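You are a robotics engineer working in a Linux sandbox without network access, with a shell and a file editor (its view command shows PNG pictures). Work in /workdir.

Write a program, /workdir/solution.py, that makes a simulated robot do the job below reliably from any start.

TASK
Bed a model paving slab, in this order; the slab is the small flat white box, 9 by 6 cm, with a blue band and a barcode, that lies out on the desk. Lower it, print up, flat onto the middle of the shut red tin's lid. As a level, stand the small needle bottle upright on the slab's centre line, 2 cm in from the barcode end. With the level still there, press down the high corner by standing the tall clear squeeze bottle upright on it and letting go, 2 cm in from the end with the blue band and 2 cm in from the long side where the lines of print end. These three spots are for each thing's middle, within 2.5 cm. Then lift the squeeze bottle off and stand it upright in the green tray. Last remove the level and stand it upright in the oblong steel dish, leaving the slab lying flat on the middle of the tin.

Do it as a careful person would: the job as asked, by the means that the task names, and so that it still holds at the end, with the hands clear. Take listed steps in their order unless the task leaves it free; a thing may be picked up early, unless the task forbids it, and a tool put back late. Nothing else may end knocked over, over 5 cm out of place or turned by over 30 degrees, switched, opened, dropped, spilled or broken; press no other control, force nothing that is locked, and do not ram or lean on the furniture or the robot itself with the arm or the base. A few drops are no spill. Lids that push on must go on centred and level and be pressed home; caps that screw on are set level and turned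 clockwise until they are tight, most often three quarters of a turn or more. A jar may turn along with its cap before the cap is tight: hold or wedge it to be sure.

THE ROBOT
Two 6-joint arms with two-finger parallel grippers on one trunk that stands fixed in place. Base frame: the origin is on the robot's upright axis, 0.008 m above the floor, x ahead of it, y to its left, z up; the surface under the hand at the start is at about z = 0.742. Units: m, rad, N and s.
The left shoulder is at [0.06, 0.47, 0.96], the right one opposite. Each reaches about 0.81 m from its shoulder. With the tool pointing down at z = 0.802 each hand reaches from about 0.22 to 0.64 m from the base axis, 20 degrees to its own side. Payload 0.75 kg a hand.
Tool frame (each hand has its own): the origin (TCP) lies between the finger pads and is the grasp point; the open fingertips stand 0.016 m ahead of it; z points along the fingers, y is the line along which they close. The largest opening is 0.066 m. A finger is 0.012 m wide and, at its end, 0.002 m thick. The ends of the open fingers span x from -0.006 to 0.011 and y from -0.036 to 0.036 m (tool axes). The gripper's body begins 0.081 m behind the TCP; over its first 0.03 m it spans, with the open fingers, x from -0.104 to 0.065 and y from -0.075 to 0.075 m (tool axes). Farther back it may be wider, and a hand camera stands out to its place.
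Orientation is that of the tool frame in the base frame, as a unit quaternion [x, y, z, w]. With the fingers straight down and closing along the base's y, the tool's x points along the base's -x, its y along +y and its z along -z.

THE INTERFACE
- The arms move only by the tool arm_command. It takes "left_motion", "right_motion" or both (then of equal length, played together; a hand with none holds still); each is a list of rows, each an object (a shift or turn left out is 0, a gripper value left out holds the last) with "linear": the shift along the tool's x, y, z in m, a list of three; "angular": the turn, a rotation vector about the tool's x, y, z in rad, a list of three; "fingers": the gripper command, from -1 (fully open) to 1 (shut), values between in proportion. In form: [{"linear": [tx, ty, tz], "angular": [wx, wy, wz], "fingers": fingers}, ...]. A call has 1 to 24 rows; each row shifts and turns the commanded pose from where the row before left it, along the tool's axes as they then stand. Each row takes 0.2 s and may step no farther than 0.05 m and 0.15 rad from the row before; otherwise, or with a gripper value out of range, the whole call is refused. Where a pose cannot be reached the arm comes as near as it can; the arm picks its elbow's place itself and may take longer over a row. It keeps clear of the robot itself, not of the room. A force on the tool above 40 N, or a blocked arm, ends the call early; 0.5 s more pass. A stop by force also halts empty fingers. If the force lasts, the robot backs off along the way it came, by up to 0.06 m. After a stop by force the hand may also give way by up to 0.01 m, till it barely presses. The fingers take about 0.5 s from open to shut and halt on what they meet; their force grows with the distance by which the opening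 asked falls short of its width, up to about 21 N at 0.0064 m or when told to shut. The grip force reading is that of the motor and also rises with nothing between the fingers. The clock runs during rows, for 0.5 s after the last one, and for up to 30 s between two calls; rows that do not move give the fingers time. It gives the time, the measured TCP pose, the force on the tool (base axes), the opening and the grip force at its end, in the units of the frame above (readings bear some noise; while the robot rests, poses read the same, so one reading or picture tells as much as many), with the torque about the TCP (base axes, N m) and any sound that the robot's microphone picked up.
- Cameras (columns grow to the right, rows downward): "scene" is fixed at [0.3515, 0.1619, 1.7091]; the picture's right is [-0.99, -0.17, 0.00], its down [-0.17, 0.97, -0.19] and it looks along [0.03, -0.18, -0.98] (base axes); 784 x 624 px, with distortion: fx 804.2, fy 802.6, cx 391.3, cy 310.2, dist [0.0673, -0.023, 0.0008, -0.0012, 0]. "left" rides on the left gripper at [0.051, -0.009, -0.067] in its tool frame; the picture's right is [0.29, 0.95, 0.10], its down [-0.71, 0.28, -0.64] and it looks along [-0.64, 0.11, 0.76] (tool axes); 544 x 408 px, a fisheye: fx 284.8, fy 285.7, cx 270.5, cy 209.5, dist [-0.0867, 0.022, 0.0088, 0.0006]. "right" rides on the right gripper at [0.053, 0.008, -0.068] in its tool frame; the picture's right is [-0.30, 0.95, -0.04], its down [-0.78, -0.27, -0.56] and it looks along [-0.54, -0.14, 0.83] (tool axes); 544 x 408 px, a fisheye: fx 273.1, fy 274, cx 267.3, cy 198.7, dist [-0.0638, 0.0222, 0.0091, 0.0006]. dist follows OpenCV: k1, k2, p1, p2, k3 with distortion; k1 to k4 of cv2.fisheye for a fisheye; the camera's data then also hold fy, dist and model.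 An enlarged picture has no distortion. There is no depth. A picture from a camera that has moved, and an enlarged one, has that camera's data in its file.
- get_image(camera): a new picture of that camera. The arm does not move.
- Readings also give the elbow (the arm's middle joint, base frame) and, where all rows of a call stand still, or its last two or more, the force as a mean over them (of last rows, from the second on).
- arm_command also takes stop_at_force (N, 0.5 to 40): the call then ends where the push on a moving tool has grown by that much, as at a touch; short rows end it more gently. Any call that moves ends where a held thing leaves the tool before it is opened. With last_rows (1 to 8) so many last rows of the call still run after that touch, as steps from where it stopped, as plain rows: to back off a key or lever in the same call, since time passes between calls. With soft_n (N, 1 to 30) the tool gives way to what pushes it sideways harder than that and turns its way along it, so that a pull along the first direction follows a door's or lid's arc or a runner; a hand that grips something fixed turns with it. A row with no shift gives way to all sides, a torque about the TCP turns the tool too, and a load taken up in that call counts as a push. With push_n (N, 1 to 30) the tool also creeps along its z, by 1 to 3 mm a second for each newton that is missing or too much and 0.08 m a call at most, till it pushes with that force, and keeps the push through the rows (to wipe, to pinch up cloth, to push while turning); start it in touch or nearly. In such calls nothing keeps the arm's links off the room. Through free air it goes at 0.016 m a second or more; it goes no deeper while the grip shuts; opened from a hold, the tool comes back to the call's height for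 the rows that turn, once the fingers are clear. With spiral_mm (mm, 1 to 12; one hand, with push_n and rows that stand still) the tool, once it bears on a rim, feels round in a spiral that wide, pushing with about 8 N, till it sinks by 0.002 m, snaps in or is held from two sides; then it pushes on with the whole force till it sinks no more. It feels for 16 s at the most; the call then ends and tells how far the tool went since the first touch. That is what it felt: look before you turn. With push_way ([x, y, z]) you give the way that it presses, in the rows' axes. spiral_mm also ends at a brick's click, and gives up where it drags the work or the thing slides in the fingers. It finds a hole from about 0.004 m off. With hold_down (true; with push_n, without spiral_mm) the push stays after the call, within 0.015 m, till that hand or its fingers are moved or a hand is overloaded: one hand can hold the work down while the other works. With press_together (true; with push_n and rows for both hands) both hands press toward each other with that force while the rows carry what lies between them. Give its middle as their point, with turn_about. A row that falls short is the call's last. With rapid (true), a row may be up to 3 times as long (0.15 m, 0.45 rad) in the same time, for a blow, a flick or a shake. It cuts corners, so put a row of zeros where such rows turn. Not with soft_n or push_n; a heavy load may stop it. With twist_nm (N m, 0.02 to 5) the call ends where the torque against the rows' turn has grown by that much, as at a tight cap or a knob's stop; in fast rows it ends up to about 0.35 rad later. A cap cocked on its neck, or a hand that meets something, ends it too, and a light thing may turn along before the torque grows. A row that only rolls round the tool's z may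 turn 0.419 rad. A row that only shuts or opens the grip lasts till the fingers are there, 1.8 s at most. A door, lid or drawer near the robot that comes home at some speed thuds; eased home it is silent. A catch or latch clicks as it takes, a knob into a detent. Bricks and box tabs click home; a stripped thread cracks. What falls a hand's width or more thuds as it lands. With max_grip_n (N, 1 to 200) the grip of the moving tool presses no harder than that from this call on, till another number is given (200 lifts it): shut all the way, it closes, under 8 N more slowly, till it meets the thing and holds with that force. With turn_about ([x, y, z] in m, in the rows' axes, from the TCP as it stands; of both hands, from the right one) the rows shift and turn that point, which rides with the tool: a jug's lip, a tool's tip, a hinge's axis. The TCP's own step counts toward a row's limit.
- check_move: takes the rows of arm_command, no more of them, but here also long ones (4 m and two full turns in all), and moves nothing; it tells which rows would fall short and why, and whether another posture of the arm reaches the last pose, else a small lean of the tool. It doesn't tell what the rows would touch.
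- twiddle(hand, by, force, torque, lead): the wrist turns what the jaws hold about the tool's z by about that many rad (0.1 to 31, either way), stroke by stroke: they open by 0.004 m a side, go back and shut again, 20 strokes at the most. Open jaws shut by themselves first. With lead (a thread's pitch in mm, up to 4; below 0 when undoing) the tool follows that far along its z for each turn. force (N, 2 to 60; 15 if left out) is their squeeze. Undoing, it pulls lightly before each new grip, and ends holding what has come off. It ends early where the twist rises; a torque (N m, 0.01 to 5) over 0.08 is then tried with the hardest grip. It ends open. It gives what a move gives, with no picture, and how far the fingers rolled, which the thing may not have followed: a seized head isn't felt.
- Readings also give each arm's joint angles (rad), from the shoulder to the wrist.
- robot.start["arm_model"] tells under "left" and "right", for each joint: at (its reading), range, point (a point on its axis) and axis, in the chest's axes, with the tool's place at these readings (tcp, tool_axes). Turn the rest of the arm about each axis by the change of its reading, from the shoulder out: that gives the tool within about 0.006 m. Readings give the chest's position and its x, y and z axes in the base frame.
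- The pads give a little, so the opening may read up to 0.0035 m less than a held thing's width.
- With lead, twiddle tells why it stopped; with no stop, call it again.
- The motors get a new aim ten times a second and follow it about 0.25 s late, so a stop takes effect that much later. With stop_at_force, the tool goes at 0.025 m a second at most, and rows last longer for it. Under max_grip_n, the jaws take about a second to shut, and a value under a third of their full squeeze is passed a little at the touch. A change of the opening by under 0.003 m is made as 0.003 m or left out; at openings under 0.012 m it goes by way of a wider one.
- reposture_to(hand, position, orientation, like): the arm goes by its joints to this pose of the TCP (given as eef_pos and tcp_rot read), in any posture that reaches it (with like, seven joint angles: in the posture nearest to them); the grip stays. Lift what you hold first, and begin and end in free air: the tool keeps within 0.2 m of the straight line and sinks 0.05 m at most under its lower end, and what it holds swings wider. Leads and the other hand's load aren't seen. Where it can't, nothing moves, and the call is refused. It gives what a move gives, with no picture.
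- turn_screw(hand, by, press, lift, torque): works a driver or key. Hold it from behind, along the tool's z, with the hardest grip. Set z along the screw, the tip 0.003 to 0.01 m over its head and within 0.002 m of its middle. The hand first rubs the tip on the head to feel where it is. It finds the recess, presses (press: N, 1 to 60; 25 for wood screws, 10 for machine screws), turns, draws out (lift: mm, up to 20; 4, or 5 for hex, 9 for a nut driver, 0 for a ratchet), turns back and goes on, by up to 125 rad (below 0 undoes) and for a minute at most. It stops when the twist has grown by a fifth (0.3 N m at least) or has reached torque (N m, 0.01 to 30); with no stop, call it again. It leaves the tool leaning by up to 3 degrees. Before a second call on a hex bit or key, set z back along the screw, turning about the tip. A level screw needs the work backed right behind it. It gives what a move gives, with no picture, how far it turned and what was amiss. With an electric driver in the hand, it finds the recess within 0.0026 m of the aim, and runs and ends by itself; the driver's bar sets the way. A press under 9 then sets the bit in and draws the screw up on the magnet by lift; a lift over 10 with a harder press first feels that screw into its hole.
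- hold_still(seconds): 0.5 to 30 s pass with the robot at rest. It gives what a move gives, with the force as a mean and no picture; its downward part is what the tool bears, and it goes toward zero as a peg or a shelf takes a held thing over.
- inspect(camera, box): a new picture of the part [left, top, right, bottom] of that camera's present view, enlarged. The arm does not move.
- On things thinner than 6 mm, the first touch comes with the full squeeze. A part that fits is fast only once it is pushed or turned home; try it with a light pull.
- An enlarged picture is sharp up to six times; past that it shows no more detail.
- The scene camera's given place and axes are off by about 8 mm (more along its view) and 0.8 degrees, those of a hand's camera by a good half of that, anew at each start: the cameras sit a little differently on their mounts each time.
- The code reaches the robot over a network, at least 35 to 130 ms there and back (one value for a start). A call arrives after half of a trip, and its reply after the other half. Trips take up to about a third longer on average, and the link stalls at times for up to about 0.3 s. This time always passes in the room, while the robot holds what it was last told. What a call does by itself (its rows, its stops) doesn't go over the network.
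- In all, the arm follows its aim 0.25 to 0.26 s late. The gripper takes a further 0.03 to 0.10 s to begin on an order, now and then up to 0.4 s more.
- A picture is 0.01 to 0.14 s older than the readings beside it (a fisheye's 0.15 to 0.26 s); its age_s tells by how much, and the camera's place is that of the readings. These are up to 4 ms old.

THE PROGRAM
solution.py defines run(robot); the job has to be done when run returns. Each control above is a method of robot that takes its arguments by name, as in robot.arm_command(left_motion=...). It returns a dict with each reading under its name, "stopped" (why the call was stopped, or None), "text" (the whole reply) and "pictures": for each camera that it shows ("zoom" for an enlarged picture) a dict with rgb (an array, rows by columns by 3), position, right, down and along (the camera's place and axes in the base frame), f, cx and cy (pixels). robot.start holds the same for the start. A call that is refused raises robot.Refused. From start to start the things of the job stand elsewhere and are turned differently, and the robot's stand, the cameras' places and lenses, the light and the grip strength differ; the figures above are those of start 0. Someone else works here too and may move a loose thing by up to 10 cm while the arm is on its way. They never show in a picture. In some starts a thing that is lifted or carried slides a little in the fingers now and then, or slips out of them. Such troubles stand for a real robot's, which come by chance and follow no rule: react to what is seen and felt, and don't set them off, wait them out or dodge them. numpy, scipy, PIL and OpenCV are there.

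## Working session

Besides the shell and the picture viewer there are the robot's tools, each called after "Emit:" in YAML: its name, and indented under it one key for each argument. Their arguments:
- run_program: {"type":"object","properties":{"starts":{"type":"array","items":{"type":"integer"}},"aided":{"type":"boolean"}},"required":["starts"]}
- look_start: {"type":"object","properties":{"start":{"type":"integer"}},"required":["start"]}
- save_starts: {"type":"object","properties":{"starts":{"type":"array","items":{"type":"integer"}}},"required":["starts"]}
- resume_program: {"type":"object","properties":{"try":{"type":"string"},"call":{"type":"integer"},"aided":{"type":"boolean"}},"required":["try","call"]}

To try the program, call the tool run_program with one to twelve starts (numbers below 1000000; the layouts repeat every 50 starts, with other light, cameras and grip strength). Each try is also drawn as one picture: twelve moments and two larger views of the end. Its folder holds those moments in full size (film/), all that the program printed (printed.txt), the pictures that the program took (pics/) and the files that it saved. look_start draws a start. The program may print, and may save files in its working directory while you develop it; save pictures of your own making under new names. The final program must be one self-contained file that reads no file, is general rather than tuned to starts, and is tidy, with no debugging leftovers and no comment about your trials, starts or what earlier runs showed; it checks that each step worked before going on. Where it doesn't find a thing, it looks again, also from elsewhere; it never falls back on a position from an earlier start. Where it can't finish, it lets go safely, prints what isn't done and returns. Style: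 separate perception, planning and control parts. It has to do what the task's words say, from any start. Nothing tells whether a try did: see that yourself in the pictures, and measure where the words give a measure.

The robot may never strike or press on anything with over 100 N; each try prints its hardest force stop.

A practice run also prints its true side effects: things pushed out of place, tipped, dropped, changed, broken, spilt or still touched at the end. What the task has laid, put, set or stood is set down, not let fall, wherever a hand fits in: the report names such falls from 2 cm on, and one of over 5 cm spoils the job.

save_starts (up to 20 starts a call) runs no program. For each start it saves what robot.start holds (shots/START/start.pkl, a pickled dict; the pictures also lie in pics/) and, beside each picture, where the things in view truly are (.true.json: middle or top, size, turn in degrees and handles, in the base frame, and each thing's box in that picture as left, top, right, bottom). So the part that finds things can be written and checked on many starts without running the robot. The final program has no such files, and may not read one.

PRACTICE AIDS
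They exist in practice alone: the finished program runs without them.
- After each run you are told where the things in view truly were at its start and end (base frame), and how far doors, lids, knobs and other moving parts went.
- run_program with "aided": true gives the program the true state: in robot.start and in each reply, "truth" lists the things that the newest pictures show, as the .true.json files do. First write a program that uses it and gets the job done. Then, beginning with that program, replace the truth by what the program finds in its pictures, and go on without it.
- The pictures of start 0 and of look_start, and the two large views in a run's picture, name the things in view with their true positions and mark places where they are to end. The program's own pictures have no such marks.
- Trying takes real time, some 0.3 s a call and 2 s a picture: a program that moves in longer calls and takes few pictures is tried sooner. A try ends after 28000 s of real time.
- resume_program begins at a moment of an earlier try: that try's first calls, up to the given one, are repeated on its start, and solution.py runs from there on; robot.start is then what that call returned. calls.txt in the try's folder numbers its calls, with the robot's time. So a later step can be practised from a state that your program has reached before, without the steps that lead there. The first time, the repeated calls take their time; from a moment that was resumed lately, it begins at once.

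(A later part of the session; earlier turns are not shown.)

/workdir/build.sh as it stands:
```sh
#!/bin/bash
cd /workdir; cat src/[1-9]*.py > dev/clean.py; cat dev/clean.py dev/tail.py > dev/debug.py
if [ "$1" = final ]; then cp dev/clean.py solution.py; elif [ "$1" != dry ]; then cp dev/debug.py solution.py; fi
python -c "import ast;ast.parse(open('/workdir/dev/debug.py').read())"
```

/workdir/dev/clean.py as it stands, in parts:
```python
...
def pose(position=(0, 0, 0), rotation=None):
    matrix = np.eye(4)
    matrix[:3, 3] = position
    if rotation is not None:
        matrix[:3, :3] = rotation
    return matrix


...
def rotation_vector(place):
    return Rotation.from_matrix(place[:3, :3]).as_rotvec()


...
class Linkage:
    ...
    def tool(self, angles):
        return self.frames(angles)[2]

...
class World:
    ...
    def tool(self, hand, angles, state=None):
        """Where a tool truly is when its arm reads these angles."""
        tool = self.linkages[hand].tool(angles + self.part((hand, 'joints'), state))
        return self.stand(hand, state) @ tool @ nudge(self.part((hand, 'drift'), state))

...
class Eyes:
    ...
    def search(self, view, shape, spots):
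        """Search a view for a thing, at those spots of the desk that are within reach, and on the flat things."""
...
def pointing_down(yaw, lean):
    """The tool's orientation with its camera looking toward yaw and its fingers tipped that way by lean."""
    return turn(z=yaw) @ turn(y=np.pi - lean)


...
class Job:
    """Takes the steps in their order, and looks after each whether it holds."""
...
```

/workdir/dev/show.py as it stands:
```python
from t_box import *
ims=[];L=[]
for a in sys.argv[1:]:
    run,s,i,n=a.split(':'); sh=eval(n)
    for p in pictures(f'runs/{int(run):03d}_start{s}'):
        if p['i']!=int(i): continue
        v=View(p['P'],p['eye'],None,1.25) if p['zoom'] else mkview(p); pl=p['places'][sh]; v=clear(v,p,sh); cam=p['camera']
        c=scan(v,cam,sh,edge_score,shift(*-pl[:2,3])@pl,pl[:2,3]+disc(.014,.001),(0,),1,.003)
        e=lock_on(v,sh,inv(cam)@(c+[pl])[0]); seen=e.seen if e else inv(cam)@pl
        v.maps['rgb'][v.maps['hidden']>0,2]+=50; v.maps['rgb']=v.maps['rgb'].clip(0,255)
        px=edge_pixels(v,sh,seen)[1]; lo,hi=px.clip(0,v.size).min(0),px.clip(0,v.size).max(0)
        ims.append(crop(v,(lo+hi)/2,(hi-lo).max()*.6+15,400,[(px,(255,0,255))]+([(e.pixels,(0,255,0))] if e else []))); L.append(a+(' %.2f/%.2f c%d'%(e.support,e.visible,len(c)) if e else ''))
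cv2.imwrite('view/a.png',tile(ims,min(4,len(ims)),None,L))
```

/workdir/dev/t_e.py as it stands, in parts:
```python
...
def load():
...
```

Emit:
run_program:
  starts: [11,12,14,15,16,17,18,19,20,21]
  aided: true

```text
start 11: the program ran to its end; ended at 341 s after 167 calls; force stops 0; side effects: none; picture: runs/013_start11/film.png
truly, at the start (base frame, m): boxed charge port middle [0.442, -0.187, 0.758], turned 79.0 degrees; red battery tin middle [0.357, 0.035, 0.768], turned 128.0 degrees; needle bottle middle [0.356, -0.322, 0.774], turned 86.0 degrees; squeeze bottle middle [0.295, 0.192, 0.793], turned -120.0 degrees; green ready tray top [0.553, 0.198, 0.752], turned 93.0 degrees; steel parts dish top [0.329, -0.194, 0.751], turned 81.0 degrees; battery tin lid middle [0.359, 0.036, 0.787], turned to -0.0 degrees (shut 0.0, open 100.0); nozzle cap middle [0.295, 0.192, 0.845], turned -120.0 degrees; needle cap middle [0.363, -0.298, 0.809], turned 86.0 degrees; black desk speaker middle [0.571, 0.036, 0.809], turned 77.0 degrees; steel parts dish middle [0.329, -0.194, 0.756], turned 81.0 degrees; green ready tray middle [0.553, 0.198, 0.76], turned 93.0 degrees; large box lid middle [0.606, -0.337, 0.825], turned to 103.9 degrees (shut 0.0, open 104.0); black flex cable middle [0.556, -0.138, 0.766], turned 101.0 degrees; small parts bag middle [0.56, -0.137, 0.765], its own corners [[0.58, -0.179, 0.765], [0.587, -0.099, 0.765], [0.539, -0.095, 0.764], [0.532, -0.174, 0.764]], 100% lying open; small box lid middle [0.604, -0.431, 0.826], turned to 103.9 degrees (shut 0.0, open 104.0)
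truly, at the end (base frame, m): boxed charge port middle [0.36, 0.035, 0.796], turned 87.0 degrees; red battery tin middle [0.357, 0.035, 0.768], turned 128.0 degrees; needle bottle middle [0.31, -0.209, 0.775], turned 54.0 degrees; squeeze bottle middle [0.557, 0.197, 0.795], turned -91.0 degrees; green ready tray top [0.553, 0.198, 0.752], turned 93.0 degrees; steel parts dish top [0.329, -0.194, 0.751], turned 80.0 degrees; needle cap middle [0.33, -0.193, 0.81], turned 54.0 degrees; steel parts dish middle [0.329, -0.194, 0.756], turned 80.0 degrees; battery tin lid middle [0.359, 0.036, 0.787], turned to -0.0 degrees (shut 0.0, open 100.0)
truly, parts that move: battery tin lid turns from 0 (shut) to 100 (open) degrees: -0 at the start, -0 to -0 on the way, -0 at the end; large box lid turns from 0 (shut) to 104 (open) degrees: 103.9 at the start, 103.9 to 103.9 on the way, 103.9 at the end; small box lid turns from 0 (shut) to 104 (open) degrees: 103.9 at the start, 103.9 to 103.9 on the way, 103.9 at the end
Done.
calls 168 clock 340.7 cpu 33

start 12: the program ran to its end; ended at 384 s after 195 calls; force stops 0; side effects: none; picture: runs/013_start12/film.png
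truly, at the start (base frame, m): boxed charge port middle [0.395, 0.004, 0.762], turned 86.0 degrees; red battery tin middle [0.408, 0.147, 0.772], turned 115.0 degrees; needle bottle middle [0.456, -0.165, 0.778], turned 94.0 degrees; squeeze bottle middle [0.328, 0.338, 0.797], turned -176.0 degrees; green ready tray top [0.591, 0.261, 0.756], turned 79.0 degrees; steel parts dish top [0.352, -0.137, 0.756], turned 92.0 degrees; needle cap middle [0.461, -0.14, 0.813], turned 94.0 degrees; nozzle cap middle [0.328, 0.338, 0.85], turned -176.0 degrees; steel parts dish middle [0.352, -0.137, 0.76], turned 92.0 degrees; black flex cable middle [0.582, -0.085, 0.77], turned 99.0 degrees; small parts bag middle [0.586, -0.084, 0.769], its own corners [[0.605, -0.126, 0.769], [0.614, -0.047, 0.769], [0.567, -0.041, 0.769], [0.557, -0.121, 0.769]], 100% lying open; green ready tray middle [0.591, 0.261, 0.764], turned 79.0 degrees; screen warming plate middle [0.629, 0.457, 0.786], turned 87.0 degrees; battery tin lid middle [0.41, 0.148, 0.791], turned to -0.0 degrees (shut 0.0, open 100.0); large box lid middle [0.626, -0.286, 0.83], turned to 103.9 degrees (shut 0.0, open 104.0); tablet screen middle [0.633, -0.107, 0.767], turned 87.0 degrees
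truly, at the end (base frame, m): boxed charge port middle [0.409, 0.149, 0.8], turned 86.0 degrees; red battery tin middle [0.408, 0.147, 0.772], turned 115.0 degrees; needle bottle middle [0.375, -0.149, 0.78], turned 168.0 degrees; squeeze bottle middle [0.593, 0.259, 0.799], turned -177.0 degrees; steel parts dish top [0.352, -0.137, 0.756], turned 92.0 degrees; needle cap middle [0.352, -0.138, 0.815], turned 168.0 degrees; steel parts dish middle [0.352, -0.137, 0.76], turned 92.0 degrees; battery tin lid middle [0.41, 0.148, 0.791], turned to -0.0 degrees (shut 0.0, open 100.0)
truly, parts that move: battery tin lid turns from 0 (shut) to 100 (open) degrees: -0 at the start, -0 to -0 on the way, -0 at the end; large box lid turns from 0 (shut) to 104 (open) degrees: 103.9 at the start, 103.9 to 103.9 on the way, 103.9 at the end
Done.
calls 196 clock 383.6 cpu 39

start 14: the program ran to its end; ended at 449 s after 227 calls; force stops 0; side effects: none; picture: runs/013_start14/film.png
truly, at the start (base frame, m): boxed charge port middle [0.515, -0.019, 0.756], turned 101.0 degrees; red battery tin middle [0.467, 0.096, 0.766], turned 155.0 degrees; needle bottle middle [0.463, -0.242, 0.772], turned 105.0 degrees; squeeze bottle middle [0.419, 0.267, 0.791], turned -52.0 degrees; green ready tray top [0.628, 0.246, 0.75], turned 72.0 degrees; steel parts dish top [0.378, -0.152, 0.75], turned 73.0 degrees; nozzle cap middle [0.419, 0.267, 0.844], turned -52.0 degrees; battery tin lid middle [0.467, 0.098, 0.785], turned to -0.0 degrees (shut 0.0, open 100.0); needle cap middle [0.462, -0.217, 0.807], turned 105.0 degrees; steel parts dish middle [0.378, -0.152, 0.754], turned 73.0 degrees; black desk speaker middle [0.628, 0.077, 0.784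], turned 40.0 degrees; green ready tray middle [0.628, 0.246, 0.758], turned 72.0 degrees; black flex cable middle [0.629, -0.096, 0.764], turned 101.0 degrees; small parts bag middle [0.632, -0.095, 0.763], its own corners [[0.653, -0.137, 0.763], [0.66, -0.057, 0.763], [0.612, -0.053, 0.763], [0.605, -0.133, 0.763]], 100% lying open; large box lid middle [0.678, -0.295, 0.824], turned to 103.9 degrees (shut 0.0, open 104.0); screen warming plate middle [0.66, 0.447, 0.78], turned 89.0 degrees
truly, at the end (base frame, m): boxed charge port middle [0.47, 0.09, 0.794], turned 100.0 degrees; red battery tin middle [0.467, 0.096, 0.766], turned 155.0 degrees; needle bottle middle [0.403, -0.146, 0.774], turned -152.0 degrees; squeeze bottle middle [0.629, 0.243, 0.793], turned -38.0 degrees; steel parts dish top [0.378, -0.152, 0.75], turned 73.0 degrees; needle cap middle [0.378, -0.153, 0.809], turned -152.0 degrees; steel parts dish middle [0.378, -0.152, 0.754], turned 73.0 degrees
truly, parts that move: battery tin lid turns from 0 (shut) to 100 (open) degrees: -0 at the start, -0 to -0 on the way, -0 at the end; large box lid turns from 0 (shut) to 104 (open) degrees: 103.9 at the start, 103.9 to 103.9 on the way, 103.9 at the end; small box lid turns from 0 (shut) to 104 (open) degrees: 103.9 at the start, 103.9 to 103.9 on the way, 103.9 at the end
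Done.
calls 228 clock 448.1 cpu 44

start 15: the program ran to its end; ended at 319 s after 172 calls; force stops 0; side effects: none; picture: runs/013_start15/film.png
truly, at the start (base frame, m): boxed charge port middle [0.466, -0.001, 0.765], turned 100.0 degrees; red battery tin middle [0.411, 0.125, 0.775], turned 150.0 degrees; needle bottle middle [0.449, -0.143, 0.781], turned 101.0 degrees; squeeze bottle middle [0.305, 0.267, 0.8], turned -158.0 degrees; green ready tray top [0.584, 0.253, 0.759], turned 91.0 degrees; steel parts dish top [0.352, -0.136, 0.758], turned 108.0 degrees; nozzle cap middle [0.305, 0.267, 0.852], turned -158.0 degrees; needle cap middle [0.45, -0.117, 0.816], turned 101.0 degrees; steel parts dish middle [0.352, -0.136, 0.763], turned 108.0 degrees; battery tin lid middle [0.412, 0.126, 0.794], turned to -0.0 degrees (shut 0.0, open 100.0); black flex cable middle [0.599, -0.087, 0.773], turned 103.0 degrees; small parts bag middle [0.602, -0.086, 0.772], its own corners [[0.624, -0.127, 0.772], [0.628, -0.047, 0.772], [0.58, -0.045, 0.772], [0.576, -0.125, 0.772]], 100% lying open; black desk speaker middle [0.604, 0.083, 0.81], turned 120.0 degrees; large box lid middle [0.655, -0.285, 0.833], turned to 103.9 degrees (shut 0.0, open 104.0); tablet screen middle [0.651, -0.106, 0.769], turned 91.0 degrees; green ready tray middle [0.584, 0.253, 0.767], turned 91.0 degrees
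truly, at the end (base frame, m): boxed charge port middle [0.41, 0.123, 0.803], turned 99.0 degrees; red battery tin middle [0.411, 0.125, 0.775], turned 150.0 degrees; needle bottle middle [0.373, -0.148, 0.782], turned 169.0 degrees; squeeze bottle middle [0.584, 0.251, 0.802], turned -146.0 degrees; steel parts dish top [0.352, -0.136, 0.758], turned 108.0 degrees; needle cap middle [0.35, -0.138, 0.817], turned 169.0 degrees; steel parts dish middle [0.352, -0.136, 0.763], turned 108.0 degrees; battery tin lid middle [0.412, 0.126, 0.794], turned to -0.0 degrees (shut 0.0, open 100.0)
truly, parts that move: battery tin lid turns from 0 (shut) to 100 (open) degrees: -0 at the start, -0 to -0 on the way, -0 at the end; large box lid turns from 0 (shut) to 104 (open) degrees: 103.9 at the start, 103.9 to 103.9 on the way, 103.9 at the end
Done.
calls 173 clock 318.6 cpu 34

start 16: the program ran to its end; ended at 239 s after 116 calls; force stops 0; side effects: none; picture: runs/013_start16/film.png
truly, at the start (base frame, m): boxed charge port middle [0.306, -0.064, 0.759], turned 92.0 degrees; red battery tin middle [0.309, 0.098, 0.769], turned 9.0 degrees; needle bottle middle [0.287, -0.289, 0.775], turned 90.0 degrees; squeeze bottle middle [0.401, 0.146, 0.794], turned 109.0 degrees; green ready tray top [0.547, 0.233, 0.753], turned 86.0 degrees; steel parts dish top [0.314, -0.181, 0.752], turned 97.0 degrees; nozzle cap middle [0.401, 0.146, 0.847], turned 109.0 degrees; battery tin lid middle [0.31, 0.096, 0.788], turned to -0.0 degrees (shut 0.0, open 100.0); needle cap middle [0.293, -0.264, 0.81], turned 90.0 degrees; steel parts dish middle [0.314, -0.181, 0.757], turned 97.0 degrees; black desk speaker middle [0.532, 0.063, 0.784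], turned 93.0 degrees; large box lid middle [0.6, -0.309, 0.827], turned to 103.9 degrees (shut 0.0, open 104.0); black flex cable middle [0.544, -0.111, 0.767], turned 102.0 degrees; small parts bag middle [0.547, -0.11, 0.765], its own corners [[0.569, -0.151, 0.765], [0.573, -0.071, 0.765], [0.525, -0.069, 0.765], [0.521, -0.149, 0.765]], 100% lying open; green ready tray middle [0.547, 0.233, 0.761], turned 86.0 degrees; small box lid middle [0.601, -0.403, 0.827], turned to 103.9 degrees (shut 0.0, open 104.0)
truly, at the end (base frame, m): boxed charge port middle [0.247, -0.104, 0.759], turned 92.0 degrees; red battery tin middle [0.309, 0.098, 0.769], turned 9.0 degrees; needle bottle middle [0.287, -0.289, 0.775], turned 90.0 degrees; squeeze bottle middle [0.401, 0.146, 0.794], turned 109.0 degrees; green ready tray top [0.547, 0.233, 0.753], turned 86.0 degrees; steel parts dish top [0.314, -0.181, 0.752], turned 97.0 degrees; needle cap middle [0.293, -0.264, 0.81], turned 90.0 degrees; battery tin lid middle [0.31, 0.096, 0.788], turned to -0.0 degrees (shut 0.0, open 100.0); nozzle cap middle [0.401, 0.146, 0.847], turned 109.0 degrees; steel parts dish middle [0.314, -0.181, 0.757], turned 97.0 degrees
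truly, parts that move: battery tin lid turns from 0 (shut) to 100 (open) degrees: -0 at the start, -0 to -0 on the way, -0 at the end; large box lid turns from 0 (shut) to 104 (open) degrees: 103.9 at the start, 103.9 to 103.9 on the way, 103.9 at the end; small box lid turns from 0 (shut) to 104 (open) degrees: 103.9 at the start, 103.9 to 103.9 on the way, 103.9 at the end
Trouble: the hand's camera doesn't show the slab.
Trouble: the hand's camera doesn't show the slab.
Trouble: the fingers don't get down beside the slab.
Trouble: the fingers don't get down beside the slab.
Trouble: the hand's camera doesn't show the slab.
Trouble: the fingers don't get down beside the slab.
Trouble: the hand's camera doesn't show the slab.
Not done: the slab is still to go to the red tin.
Not done: the needle bottle is still to go to the slab.
Not done: the squeeze bottle is still to go to the slab.
Not done: the squeeze bottle is still to go to the green tray.
Not done: the needle bottle is still to go to the steel dish.
calls 117 clock 239.1 cpu 22

start 17: the program ran to its end; ended at 345 s after 164 calls; force stops 0; side effects: none; picture: runs/013_start17/film.png
truly, at the start (base frame, m): boxed charge port middle [0.495, -0.123, 0.759], turned 93.0 degrees; red battery tin middle [0.485, 0.046, 0.769], turned 126.0 degrees; needle bottle middle [0.43, -0.272, 0.775], turned 74.0 degrees; squeeze bottle middle [0.383, 0.191, 0.794], turned 179.0 degrees; green ready tray top [0.636, 0.238, 0.753], turned 104.0 degrees; steel parts dish top [0.392, -0.14, 0.752], turned 84.0 degrees; nozzle cap middle [0.383, 0.191, 0.847], turned 179.0 degrees; needle cap middle [0.443, -0.251, 0.81], turned 74.0 degrees; steel parts dish middle [0.392, -0.14, 0.757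], turned 84.0 degrees; battery tin lid middle [0.487, 0.047, 0.788], turned to -0.0 degrees (shut 0.0, open 100.0); black desk speaker middle [0.635, 0.082, 0.786], turned 83.0 degrees; green ready tray middle [0.636, 0.238, 0.761], turned 104.0 degrees; black flex cable middle [0.636, -0.093, 0.767], turned 101.0 degrees; small parts bag middle [0.64, -0.092, 0.766], its own corners [[0.66, -0.134, 0.765], [0.667, -0.054, 0.765], [0.619, -0.05, 0.765], [0.612, -0.13, 0.765]], 100% lying open; large box lid middle [0.687, -0.292, 0.827], turned to 103.9 degrees (shut 0.0, open 104.0)
truly, at the end (base frame, m): boxed charge port middle [0.485, 0.046, 0.797], turned 101.0 degrees; red battery tin middle [0.485, 0.046, 0.769], turned 126.0 degrees; needle bottle middle [0.416, -0.149, 0.776], turned 170.0 degrees; squeeze bottle middle [0.638, 0.237, 0.796], turned -153.0 degrees; steel parts dish top [0.392, -0.14, 0.752], turned 84.0 degrees; needle cap middle [0.393, -0.139, 0.812], turned 170.0 degrees; steel parts dish middle [0.392, -0.14, 0.757], turned 84.0 degrees
truly, parts that move: battery tin lid turns from 0 (shut) to 100 (open) degrees: -0 at the start, -0 to -0 on the way, -0 at the end; large box lid turns from 0 (shut) to 104 (open) degrees: 103.9 at the start, 103.9 to 103.9 on the way, 103.9 at the end; small box lid turns from 0 (shut) to 104 (open) degrees: 103.9 at the start, 103.9 to 103.9 on the way, 103.9 at the end
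Done.
calls 165 clock 344.2 cpu 33

start 18: the program ran to its end; ended at 338 s after 164 calls; force stops 0; side effects: none; picture: runs/013_start18/film.png
truly, at the start (base frame, m): boxed charge port middle [0.445, -0.053, 0.751], turned 101.0 degrees; red battery tin middle [0.343, 0.047, 0.761], turned 92.0 degrees; needle bottle middle [0.376, -0.166, 0.767], turned 106.0 degrees; squeeze bottle middle [0.326, 0.216, 0.786], turned -127.0 degrees; green ready tray top [0.534, 0.249, 0.745], turned 102.0 degrees; steel parts dish top [0.311, -0.155, 0.745], turned 74.0 degrees; needle cap middle [0.375, -0.14, 0.802], turned 106.0 degrees; nozzle cap middle [0.326, 0.216, 0.839], turned -127.0 degrees; steel parts dish middle [0.311, -0.155, 0.749], turned 74.0 degrees; black flex cable middle [0.542, -0.091, 0.76], turned 102.0 degrees; battery tin lid middle [0.345, 0.047, 0.78], turned to -0.0 degrees (shut 0.0, open 100.0); small parts bag middle [0.545, -0.09, 0.758], its own corners [[0.566, -0.132, 0.758], [0.572, -0.052, 0.758], [0.524, -0.049, 0.758], [0.519, -0.128, 0.758]], 100% lying open; tablet screen middle [0.593, -0.111, 0.756], turned 90.0 degrees; earpiece speaker middle [0.603, -0.121, 0.76], turned 68.0 degrees; large box lid middle [0.595, -0.29, 0.819], turned to 103.9 degrees (shut 0.0, open 104.0); tablet housing middle [0.598, -0.112, 0.748], turned 90.0 degrees
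truly, at the end (base frame, m): boxed charge port middle [0.345, 0.051, 0.789], turned 102.0 degrees; red battery tin middle [0.343, 0.047, 0.761], turned 92.0 degrees; needle bottle middle [0.299, -0.176, 0.769], turned 77.0 degrees; squeeze bottle middle [0.536, 0.247, 0.788], turned -95.0 degrees; green ready tray top [0.534, 0.249, 0.745], turned 102.0 degrees; steel parts dish top [0.311, -0.155, 0.745], turned 74.0 degrees; needle cap middle [0.31, -0.154, 0.804], turned 77.0 degrees; steel parts dish middle [0.311, -0.155, 0.749], turned 74.0 degrees; battery tin lid middle [0.345, 0.047, 0.78], turned to -0.0 degrees (shut 0.0, open 100.0)
truly, parts that move: battery tin lid turns from 0 (shut) to 100 (open) degrees: -0 at the start, -0 to -0 on the way, -0 at the end; large box lid turns from 0 (shut) to 104 (open) degrees: 103.9 at the start, 103.9 to 103.9 on the way, 103.9 at the end
Done.
calls 165 clock 337.7 cpu 35

start 19: the program ran to its end; ended at 340 s after 166 calls; force stops 0; side effects: none; picture: runs/013_start19/film.png
truly, at the start (base frame, m): boxed charge port middle [0.46, -0.007, 0.757], turned 85.0 degrees; red battery tin middle [0.416, 0.114, 0.767], turned 58.0 degrees; needle bottle middle [0.399, -0.251, 0.773], turned 96.0 degrees; squeeze bottle middle [0.385, 0.24, 0.792], turned -63.0 degrees; green ready tray top [0.652, 0.255, 0.751], turned 95.0 degrees; steel parts dish top [0.39, -0.15, 0.75], turned 83.0 degrees; nozzle cap middle [0.385, 0.24, 0.844], turned -63.0 degrees; needle cap middle [0.403, -0.226, 0.808], turned 96.0 degrees; steel parts dish middle [0.39, -0.15, 0.755], turned 83.0 degrees; battery tin lid middle [0.418, 0.113, 0.786], turned to -0.0 degrees (shut 0.0, open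 100.0); black flex cable middle [0.638, -0.091, 0.765], turned 101.0 degrees; small parts bag middle [0.641, -0.09, 0.764], its own corners [[0.662, -0.132, 0.764], [0.668, -0.052, 0.764], [0.62, -0.048, 0.764], [0.614, -0.128, 0.763]], 100% lying open; black desk speaker middle [0.646, 0.089, 0.801], turned 149.0 degrees; large box lid middle [0.69, -0.29, 0.825], turned to 103.9 degrees (shut 0.0, open 104.0)
truly, at the end (base frame, m): boxed charge port middle [0.421, 0.114, 0.795], turned 85.0 degrees; red battery tin middle [0.416, 0.114, 0.767], turned 58.0 degrees; needle bottle middle [0.369, -0.134, 0.774], turned -17.0 degrees; squeeze bottle middle [0.653, 0.253, 0.794], turned -47.0 degrees; green ready tray top [0.652, 0.255, 0.751], turned 95.0 degrees; steel parts dish top [0.39, -0.15, 0.75], turned 83.0 degrees; needle cap middle [0.39, -0.147, 0.809], turned -17.0 degrees; steel parts dish middle [0.39, -0.15, 0.755], turned 83.0 degrees; battery tin lid middle [0.418, 0.113, 0.786], turned to -0.0 degrees (shut 0.0, open 100.0)
truly, parts that move: battery tin lid turns from 0 (shut) to 100 (open) degrees: -0 at the start, -0 to -0 on the way, -0 at the end; large box lid turns from 0 (shut) to 104 (open) degrees: 103.9 at the start, 103.9 to 103.9 on the way, 103.9 at the end; small box lid turns from 0 (shut) to 104 (open) degrees: 103.9 at the start, 103.9 to 103.9 on the way, 103.9 at the end
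Done.
calls 167 clock 339.2 cpu 34

start 20: the program ran to its end; ended at 363 s after 182 calls; force stops 0; side effects: none; picture: runs/013_start20/film.png
truly, at the start (base frame, m): boxed charge port middle [0.486, -0.137, 0.749], turned 81.0 degrees; red battery tin middle [0.426, 0.019, 0.759], turned 72.0 degrees; needle bottle middle [0.482, -0.226, 0.765], turned 77.0 degrees; squeeze bottle middle [0.394, 0.143, 0.784], turned 151.0 degrees; green ready tray top [0.646, 0.179, 0.743], turned 81.0 degrees; steel parts dish top [0.374, -0.186, 0.743], turned 68.0 degrees; nozzle cap middle [0.394, 0.143, 0.837], turned 151.0 degrees; steel parts dish middle [0.374, -0.186, 0.747], turned 68.0 degrees; battery tin lid middle [0.428, 0.018, 0.778], turned to -0.0 degrees (shut 0.0, open 100.0); needle cap middle [0.493, -0.203, 0.8], turned 77.0 degrees; green ready tray middle [0.646, 0.179, 0.751], turned 81.0 degrees; black desk speaker middle [0.634, 0.012, 0.773], turned 84.0 degrees; black flex cable middle [0.617, -0.157, 0.757], turned 97.0 degrees; small parts bag middle [0.621, -0.156, 0.756], its own corners [[0.638, -0.2, 0.756], [0.651, -0.121, 0.756], [0.603, -0.113, 0.756], [0.591, -0.192, 0.756]], 100% lying open; tablet screen middle [0.667, -0.181, 0.753], turned 85.0 degrees; earpiece speaker middle [0.676, -0.193, 0.757], turned 63.0 degrees
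truly, at the end (base frame, m): boxed charge port middle [0.426, 0.024, 0.787], turned 88.0 degrees; red battery tin middle [0.427, 0.022, 0.759], turned 72.0 degrees; needle bottle middle [0.396, -0.193, 0.767], turned 169.0 degrees; squeeze bottle middle [0.619, 0.197, 0.786], turned 169.0 degrees; green ready tray top [0.646, 0.179, 0.743], turned 81.0 degrees; steel parts dish top [0.374, -0.186, 0.743], turned 68.0 degrees; needle cap middle [0.373, -0.182, 0.802], turned 169.0 degrees; steel parts dish middle [0.374, -0.186, 0.747], turned 68.0 degrees
truly, parts that move: battery tin lid turns from 0 (shut) to 100 (open) degrees: -0 at the start, -0 to -0 on the way, -0 at the end; large box lid turns from 0 (shut) to 104 (open) degrees: 103.9 at the start, 103.9 to 103.9 on the way, 103.9 at the end; warming plate dial turns from 0 (shut) to 270 (open) degrees: 0 at the start, 0 to 0 on the way, 0 at the end; small box lid turns from 0 (shut) to 104 (open) degrees: 103.9 at the start, 103.9 to 103.9 on the way, 103.9 at the end
Trouble: the hand's camera doesn't show the slab.
Done.
calls 183 clock 362.1 cpu 37

start 21: the program ran to its end; ended at 344 s after 174 calls; force stops 0; side effects: none; picture: runs/013_start21/film.png
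truly, at the start (base frame, m): boxed charge port middle [0.37, -0.018, 0.75], turned 70.0 degrees; red battery tin middle [0.428, 0.096, 0.76], turned 26.0 degrees; needle bottle middle [0.399, -0.229, 0.766], turned 96.0 degrees; squeeze bottle middle [0.342, 0.288, 0.785], turned 4.0 degrees; green ready tray top [0.592, 0.245, 0.744], turned 101.0 degrees; steel parts dish top [0.343, -0.141, 0.744], turned 93.0 degrees; nozzle cap middle [0.342, 0.288, 0.838], turned 4.0 degrees; battery tin lid middle [0.429, 0.094, 0.779], turned to -0.0 degrees (shut 0.0, open 100.0); green ready tray middle [0.592, 0.245, 0.752], turned 101.0 degrees; steel parts dish middle [0.343, -0.141, 0.748], turned 93.0 degrees; needle cap middle [0.402, -0.204, 0.801], turned 96.0 degrees; black desk speaker middle [0.589, 0.083, 0.776], turned 90.0 degrees; screen warming plate middle [0.617, 0.451, 0.774], turned 88.0 degrees; glass solvent dish middle [0.697, 0.143, 0.754], turned 126.0 degrees; black flex cable middle [0.573, -0.091, 0.759], turned 99.0 degrees; small parts bag middle [0.576, -0.09, 0.758], its own corners [[0.596, -0.132, 0.758], [0.605, -0.053, 0.758], [0.557, -0.047, 0.758], [0.548, -0.127, 0.757]], 100% lying open
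truly, at the end (base frame, m): boxed charge port middle [0.432, 0.094, 0.788], turned 70.0 degrees; red battery tin middle [0.429, 0.096, 0.76], turned 26.0 degrees; needle bottle middle [0.374, -0.146, 0.768], turned -174.0 degrees; squeeze bottle middle [0.593, 0.244, 0.787], turned 20.0 degrees; steel parts dish top [0.343, -0.141, 0.744], turned 93.0 degrees; needle cap middle [0.35, -0.143, 0.803], turned -174.0 degrees; steel parts dish middle [0.343, -0.141, 0.748], turned 93.0 degrees; battery tin lid middle [0.43, 0.094, 0.779], turned to -0.0 degrees (shut 0.0, open 100.0)
truly, parts that move: battery tin lid turns from 0 (shut) to 100 (open) degrees: -0 at the start, -0 to -0 on the way, -0 at the end; large box lid turns from 0 (shut) to 104 (open) degrees: 103.9 at the start, 103.9 to 103.9 on the way, 103.9 at the end; small box lid turns from 0 (shut) to 104 (open) degrees: 103.9 at the start, 103.9 to 103.9 on the way, 103.9 at the end
Done.
calls 175 clock 343.3 cpu 36
```

```bash
cd /workdir; export OMP_NUM_THREADS=1; dev/tr 13 16 10 62 'see scene\|TAKE\|PICK\|FREE\|fingers (' | cut -c1-130
```

```text
10 go l err [0.8,0.6,0.1] q [0,-1,2,4,-2,-3] z 220.1
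11 see left red 1.00/0.61 S=8
11 see left sla 0.93/1.00 S=-1
11 see left ste 1.00/1.00 S=1
12 go l err [0.5,-1.1,0.7] q [-1,1,-3,1,-2,1] z 220.7
13 see left tip 1.00/1.00 tip 1.00/1.00 S=10
13 see left red 1.00/1.00 S=1
13 see left sla 0.93/0.84 S=-1
14 go l err [0.8,-1.5,0.0] q [1,6,-5,3,0,3] z 239.0
17 survey missing [] desk 0.7492 red[-8,-4] gre[-9,-4] sla[-8,-4] ste[-8,-4] squ[-8,-4] nee[-7,-4]
17 PLAN slab left cost 2.6 ('lean 10',[0.0,-1.4,20.2],'from',[298.3,-68.0,0.0],'to',[300.9,93.5,38.0])
19 go l err [1.5,-0.5,0.9] q [2,8,-18,2,11,2] z 129.4
20 see left tip 1.00/1.00 tip 1.00/1.00 S=2
20 see left red 0.98/0.58 sla 0.88/0.86 ste 0.96/1.00 S=6
22 TRUE boxed charge port [0.247,-0.104,0.759] yaw 92.0 tilt 0
22 go l err [1.0,-0.1,1.9] q [3,-2,-3,-6,2,3] z 81.2
22 reach miss [-1.3,-0.1,-1.7] [3.4,4.2,-2.2] at [288.9,-67.4,81.2]
23 see left red 1.00/0.26 ste 1.00/0.89 S=1
23 TROUBLE the hand's camera doesn't show the slab
24 go l err [0.4,-0.8,0.7] q [1,10,-21,-3,13,7] z 160.8
25 go l err [-0.4,-0.4,4.6] q [0,-5,-5,-3,2,3] z 244.6
26 go l err [0.8,0.4,-2.4] q [0,1,8,4,-8,2] z 238.3
30 ADOPT slab [238.2,-107.1,0.0] yaw 92
30 survey missing [] desk 0.7482 red[-9,-3] gre[-10,-3] ste[-9,-2] squ[-9,-2] nee[-8,-3] sla[-9,-3]
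30 PLAN slab right cost 4.7 ('lean 20',[0.0,7.6,18.5],'from',[238.2,-107.1,0.0],'to',[299.8,95.2,38.0])
30 CALIBRATE red[-9,-3] gre[-10,-3] ste[-9,-2] squ[-9,-2] nee[-8,-3] sla[-9,-3]
31 go r err [-2.3,-0.8,-2.8] q [5,2,8,-1,-2,-1] z 217.2
32 see right tip 1.00/1.00 tip 1.00/1.00 S=10
32 see right sla 0.89/0.89 S=7
32 see right ste 1.00/1.00 S=1
33 go r err [-0.1,-2.2,1.0] q [-2,-6,4,-2,4,-4] z 221.0
34 see right ste 1.00/0.91 S=-0
34 see right sla 0.92/1.00 S=1
34 see right red 0.92/1.00 S=6
35 go r err [0.0,-3.3,0.9] q [-1,-14,8,2,4,-4] z 241.0
38 survey missing [] desk 0.7488 red[-3,0] gre[-5,0] ste[-3,0] squ[-3,0] nee[-1,0] sla[-2,0]
38 PLAN slab right cost 5.5 ('lean 30',[-0.0,3.5,21.1],'from',[244.5,-104.0,0.0],'to',[305.7,97.8,38.0])
40 go r err [-0.3,-1.3,-2.5] q [-2,3,4,3,-5,-2] z 113.9
41 see right tip 1.00/1.00 tip 0.96/1.00 S=7
41 see right red 1.00/0.22 ste 0.98/0.71 S=1
41 TROUBLE the hand's camera doesn't show the slab
42 go r err [-1.5,-0.6,2.9] q [2,-11,3,4,0,-4] z 184.8
43 go r err [-0.2,-0.8,1.7] q [2,-8,5,-3,-3,2] z 241.7
44 go r err [1.6,-1.6,1.3] q [-1,-9,2,-7,4,4] z 240.5
47 survey missing [] desk 0.7489 red[-2,1] gre[-4,2] ste[-2,1] squ[-3,2] nee[0,1] sla[-2,1]
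47 PLAN slab right cost 6.0 ('lean 20',[0.0,7.6,18.5],'from',[245.3,-102.9,0.0],'to',[306.5,99.0,38.0])
49 go r err [-1.0,-0.5,-1.0] q [2,1,2,2,-1,1] z 120.9
50 see right red 1.00/0.28 sla 0.97/0.75 S=8
52 go r err [-1.2,-0.2,-1.5] q [2,3,1,2,-2,3] z 73.5
52 reach miss [-1.6,0.2,1.0] [-1.2,-2.3,0.8] at [216.0,-104.0,73.5]
53 see right sla 0.97/0.76 S=-0
54 go r err [-0.3,1.3,-0.1] q [2,2,-3,-2,0,5] z 39.1
54 reach miss [-0.3,-1.3,-0.0] [1.9,1.7,1.6] at [229.7,-102.1,39.1]
55 see right sla 0.97/0.80 S=0
56 go r err [-6.0,2.5,14.9] q [18,-37,-3,24,40,-13] z 33.5
56 TROUBLE the fingers don't get down beside the slab
57 go r err [-8.0,2.5,14.2] q [21,-27,-17,18,45,-11] z 122.7
58 go r err [-3.7,-0.1,12.2] q [12,-9,-29,0,44,2] z 252.2
59 go r err [-4.6,-1.1,11.5] q [26,-13,-30,-7,40,31] z 250.7
62 survey missing [] desk 0.7488 red[-2,1] gre[-4,2] ste[-2,1] squ[-3,2] nee[-1,1] sla[-2,1]
62 PLAN slab right cost 7.5 ('lean 20',[0.0,27.6,18.5],'from',[245.0,-102.7,0.0],'to',[306.5,99.1,38.0])
```

View /workdir/runs/013_start16/film.png

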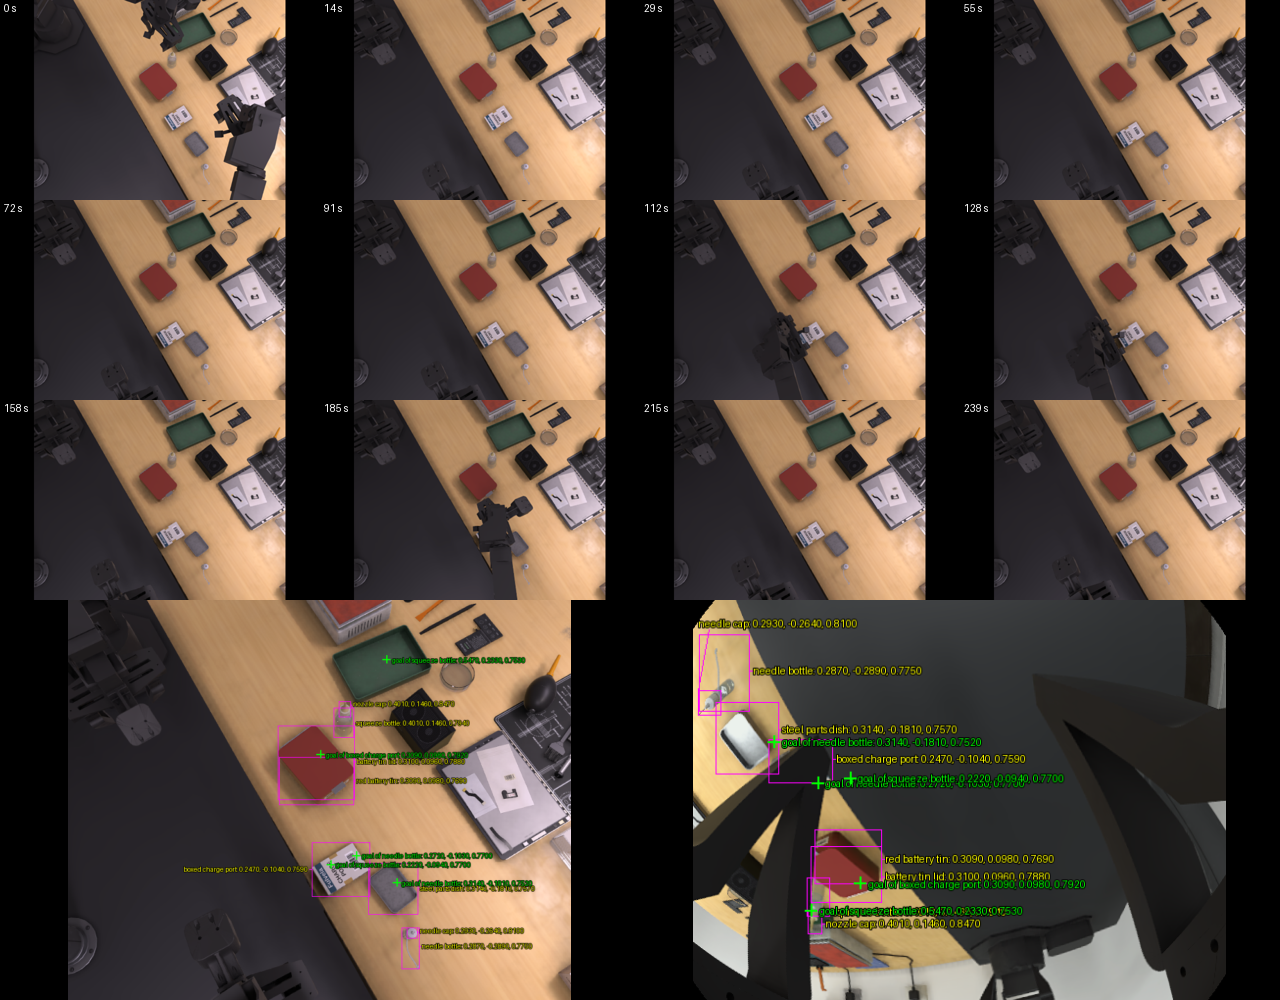

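```bash
cd /workdir; export OMP_NUM_THREADS=1; python - <<'E'
import pickle,numpy as np
L=pickle.load(open('runs/013_start16/log.pkl','rb'))
print(L[56][2]['text'][:700])
for i in (52,54,56,57,58,59):
    n,k,r=L[i]; print(i,len(k['right_motion']),r['clock'],r['right_ft_force'],r['right_wrist_torque'],r['right_joint angles'],r['right_eef_pos'])
E
dev/tr 13 16 62 120 | grep -B3 TROUBLE | cut -c1-100; python dev/show.py 13:16:41:SLAB 13:16:55:SLAB
```

```text
clock: 109.0
left_eef_pos: [0.0607, 0.2538, 0.9859]
left_tcp_rot: [0.708, 0.706, 0.001, 0.002]
left_ft_force: [1.2, -8.6, 2.8]
left_wrist_torque: [-0.07, 0.09, -0.02]
left_gripper_width: 0.066
left_grip_force: 0.2
left_joint angles: [1.571, -0.445, 0.0, 2.255, -0.003, 1.332, -0.003]
left_elbow: [0.0602, 0.5449, 1.256]
right_eef_pos: [0.2444, -0.1064, 0.7864]
right_tcp_rot: [0.98, 0.024, 0.196, 0.018]
right_ft_force: [-3.6, -10.4, 4.9]
right_wrist_torque: [0.13, 0.11, -0.01]
right_gripper_width: 0.066
right_grip_force: 0.1
right_joint angles: [1.286, 0.475, 0.0, 1.965, -0.614, 0.71, -1.431]
right_elbow: [0.113, -0.288, 1.1999]
right hand out of reach, approached as far as the arm can: row 8 (
52 11 103.5 [-0.6, 2.6, 5.7] [-0.26, 0.06, -0.18] [1.321, 0.363, 0.0, 1.977, -0.55, 0.808, -1.48] [0.2293, -0.1102, 0.826]
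54 10 106.4 [-3.2, -7.6, 6.7] [-0.28, -0.01, -0.19] [1.29, 0.457, 0.0, 1.972, -0.607, 0.719, -1.436] [0.2427, -0.1081, 0.7916]
56 14 109.0 [-3.6, -10.4, 4.9] [0.13, 0.11, -0.01] [1.286, 0.475, 0.0, 1.965, -0.614, 0.71, -1.431] [0.2444, -0.1064, 0.7864]
57 13 112.3 [0.8, -0.4, -9.2] [0.25, -0.04, 0.16] [1.379, 0.257, 0.0, 1.937, -0.494, 0.956, -1.517] [0.2096, -0.1052, 0.8761]
58 12 115.4 [0.6, 0.6, -8.2] [0.3, -0.1, 0.13] [1.391, 0.082, 0.0, 1.709, -0.417, 1.337, -1.677] [0.2059, -0.1071, 1.0058]
59 21 120.3 [1.7, -3.4, 1.1] [-0.36, -0.09, 0.06] [1.599, -0.457, 0.0, 2.215, -0.009, 1.382, 0.031] [0.0556, -0.2539, 1.0]
73 reach miss [2.2,1.5,-11.5] [-6.3,1.6,15.3] at [208.3,-105.6,50.8]
74 see right sla 0.98/0.71 S=1
75 go r err [-8.9,-2.1,31.3] q [22,-89,10,59,76,-38] z 49.8
75 TROUBLE the fingers don't get down beside the slab
--
81 PICK red[-2,1] gre[-4,2] ste[-2,1] squ[-3,2] nee[0,1] sla[-2,1]
83 go r err [-6.8,-2.3,25.4] q [23,-45,-33,17,100,-14] z 149.7
84 see right red 0.92/0.33 ste 0.99/0.96 S=1
84 TROUBLE the hand's camera doesn't show the slab
--
100 reach miss [4.2,-6.1,-11.8] [7.8,-2.5,27.3] at [245.0,-108.6,52.8]
101 see right ste 0.98/0.55 sla 0.98/0.69 S=0
102 go r err [-5.0,-9.4,12.4] q [3,-51,41,-8,16,32] z 31.4
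102 TROUBLE the fingers don't get down beside the slab
--
109 PICK red[-2,2] gre[-4,2] ste[-2,2] squ[-3,2] nee[0,1] sla[-1,2]
111 go l err [0.1,0.5,1.3] q [2,-4,3,-4,0,4] z 117.6
112 see left red 0.92/0.32 ste 0.89/0.70 S=2
112 TROUBLE the hand's camera doesn't show the slab
```

View /workdir/view/a.png

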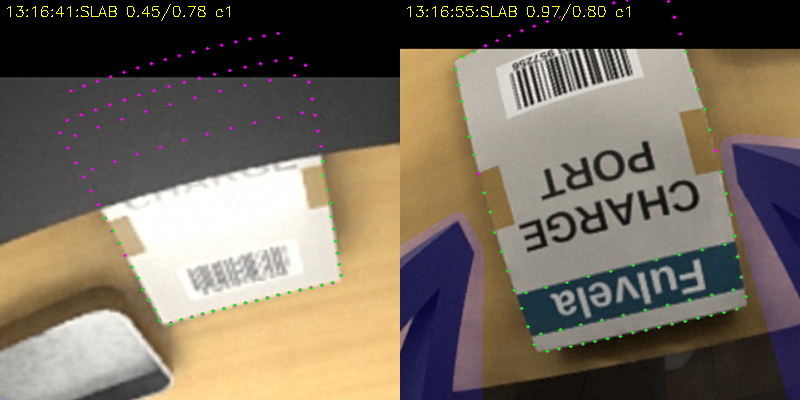

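```bash
cd /workdir; export OMP_NUM_THREADS=1; python - <<'E'
import pickle,numpy as np,glob,cv2
L=pickle.load(open('runs/013_start16/log.pkl','rb'))
for i,(n,k,r) in enumerate(L):
    for l in r.get('text','').splitlines():
        if 'reach' in l and i: print(i,l[:330], r['right_eef_pos'])
print([k for k in L[56][2]])
cv2.imwrite('view/a.png',np.hstack([L[41][2]['pictures']['right']['rgb'],L[84][2]['pictures']['right']['rgb'],L[112][2]['pictures']['left']['rgb']])[...,::-1])
for d in sorted(glob.glob('runs/01[23]_*')):
    L=pickle.load(open(d+'/log.pkl','rb'))
    c=[i for i,(n,k,r) in enumerate(L) if i and 'reach' in r.get('text','')]
    if c: print(d,c)
E
```

```text
56 right hand out of reach, approached as far as the arm can: row 8 (row 8: the arm would meet the robot's body; short by 0.003 m and 0.0 rad) [0.2444, -0.1064, 0.7864]
71 right hand out of reach, approached as far as the arm can: row 7 (row 7: the arm would meet the robot's body; short by 0.004 m and 0.0 rad) [0.2213, -0.1097, 0.8046]
75 right hand out of reach, approached as far as the arm can: row 11 (row 11: the arm would meet the robot's body; short by 0.003 m and 0.0 rad) [0.222, -0.1116, 0.8029]
114 left hand out of reach, approached as far as the arm can: row 2 (row 2: the arm would meet the other arm; short by 0.003 m and 0.0 rad) [0.0516, -0.2359, 1.017]
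['stopped', 'text', 'clock', 'left_eef_pos', 'left_tcp_rot', 'left_ft_force', 'left_wrist_torque', 'left_gripper_width', 'left_grip_force', 'left_joint angles', 'left_elbow', 'right_eef_pos', 'right_tcp_rot', 'right_ft_force', 'right_wrist_torque', 'right_gripper_width', 'right_grip_force', 'right_joint angles', 'right_elbow', 'right hand out of reach, approached as far as the arm can', "right joints allow a turn about the tool's z of", 'chest position', 'chest axes', 'truth', 'pictures']
runs/013_start16 [56, 71, 75, 114]
```

View /workdir/view/a.png

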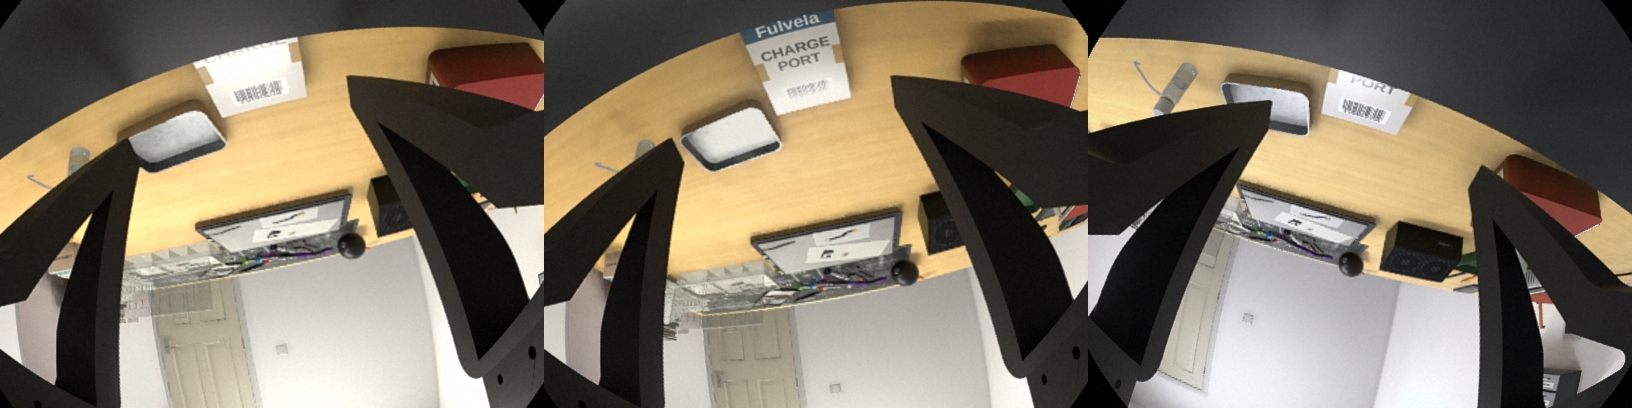

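```bash
cd /workdir; ./build.sh dry; cat dev/clean.py > solution.py; cat >> solution.py <<'E'

import re
def run(robot):
    j=Job(robot); a=j.arms['left']; out=[]
    cur=a.linkage.tool(a.command)
    def probe(p0,p1,n,yaw=0.0):
        R=pointing_down(yaw,0); poses=[pose([p0[0],p0[1],1.0])@R]+[pose(p)@R for p in np.linspace(p0,p1,n)]
        rows=[];b=cur
        for p in poses:
            c=inv(b)@p; rows.append({'linear':c[:3,3].tolist(),'angular':rotation_vector(c).tolist()}); b=p
        r=robot.check_move(left_motion=rows); out.append(r['text'])
        m=re.search(r'rows? (\d+)',r['text'])
        return (np.round(poses[int(m[1])-1][:3,3],3).tolist(),'body' in r['text']) if m else None
    print('cur',cur[:3,3].round(4),a.reading[:3,3])
    print('top',probe([0.10,0.1,0.90],[0.10,0.1,0.79],23,-1.57))
    for x in (0.15,0.16,0.17,0.18,0.19): print(x,probe([x,0.1,0.90],[x,0.1,0.79],23,-1.57),end=';')
    print()
    for y in (0.68,0.72,0.8): print(y,probe([0.06,y,0.90],[0.06,y,0.79],23,1.57),end=';')
    print()
    print('front',probe([0.34,0.1,0.72],[0.23,0.1,0.72],23,-1.57), probe([0.30,0.1,0.74],[0.19,0.1,0.74],23,0), probe([0.34,0.1,0.72],[0.23,0.1,0.72],23,-3.0))
    print('side',probe([0.06,0.85,0.72],[0.06,0.63,0.72],23,0))
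    open('out.txt','w').write('\n\n'.join(out))
E
```

```text
(no output)
```

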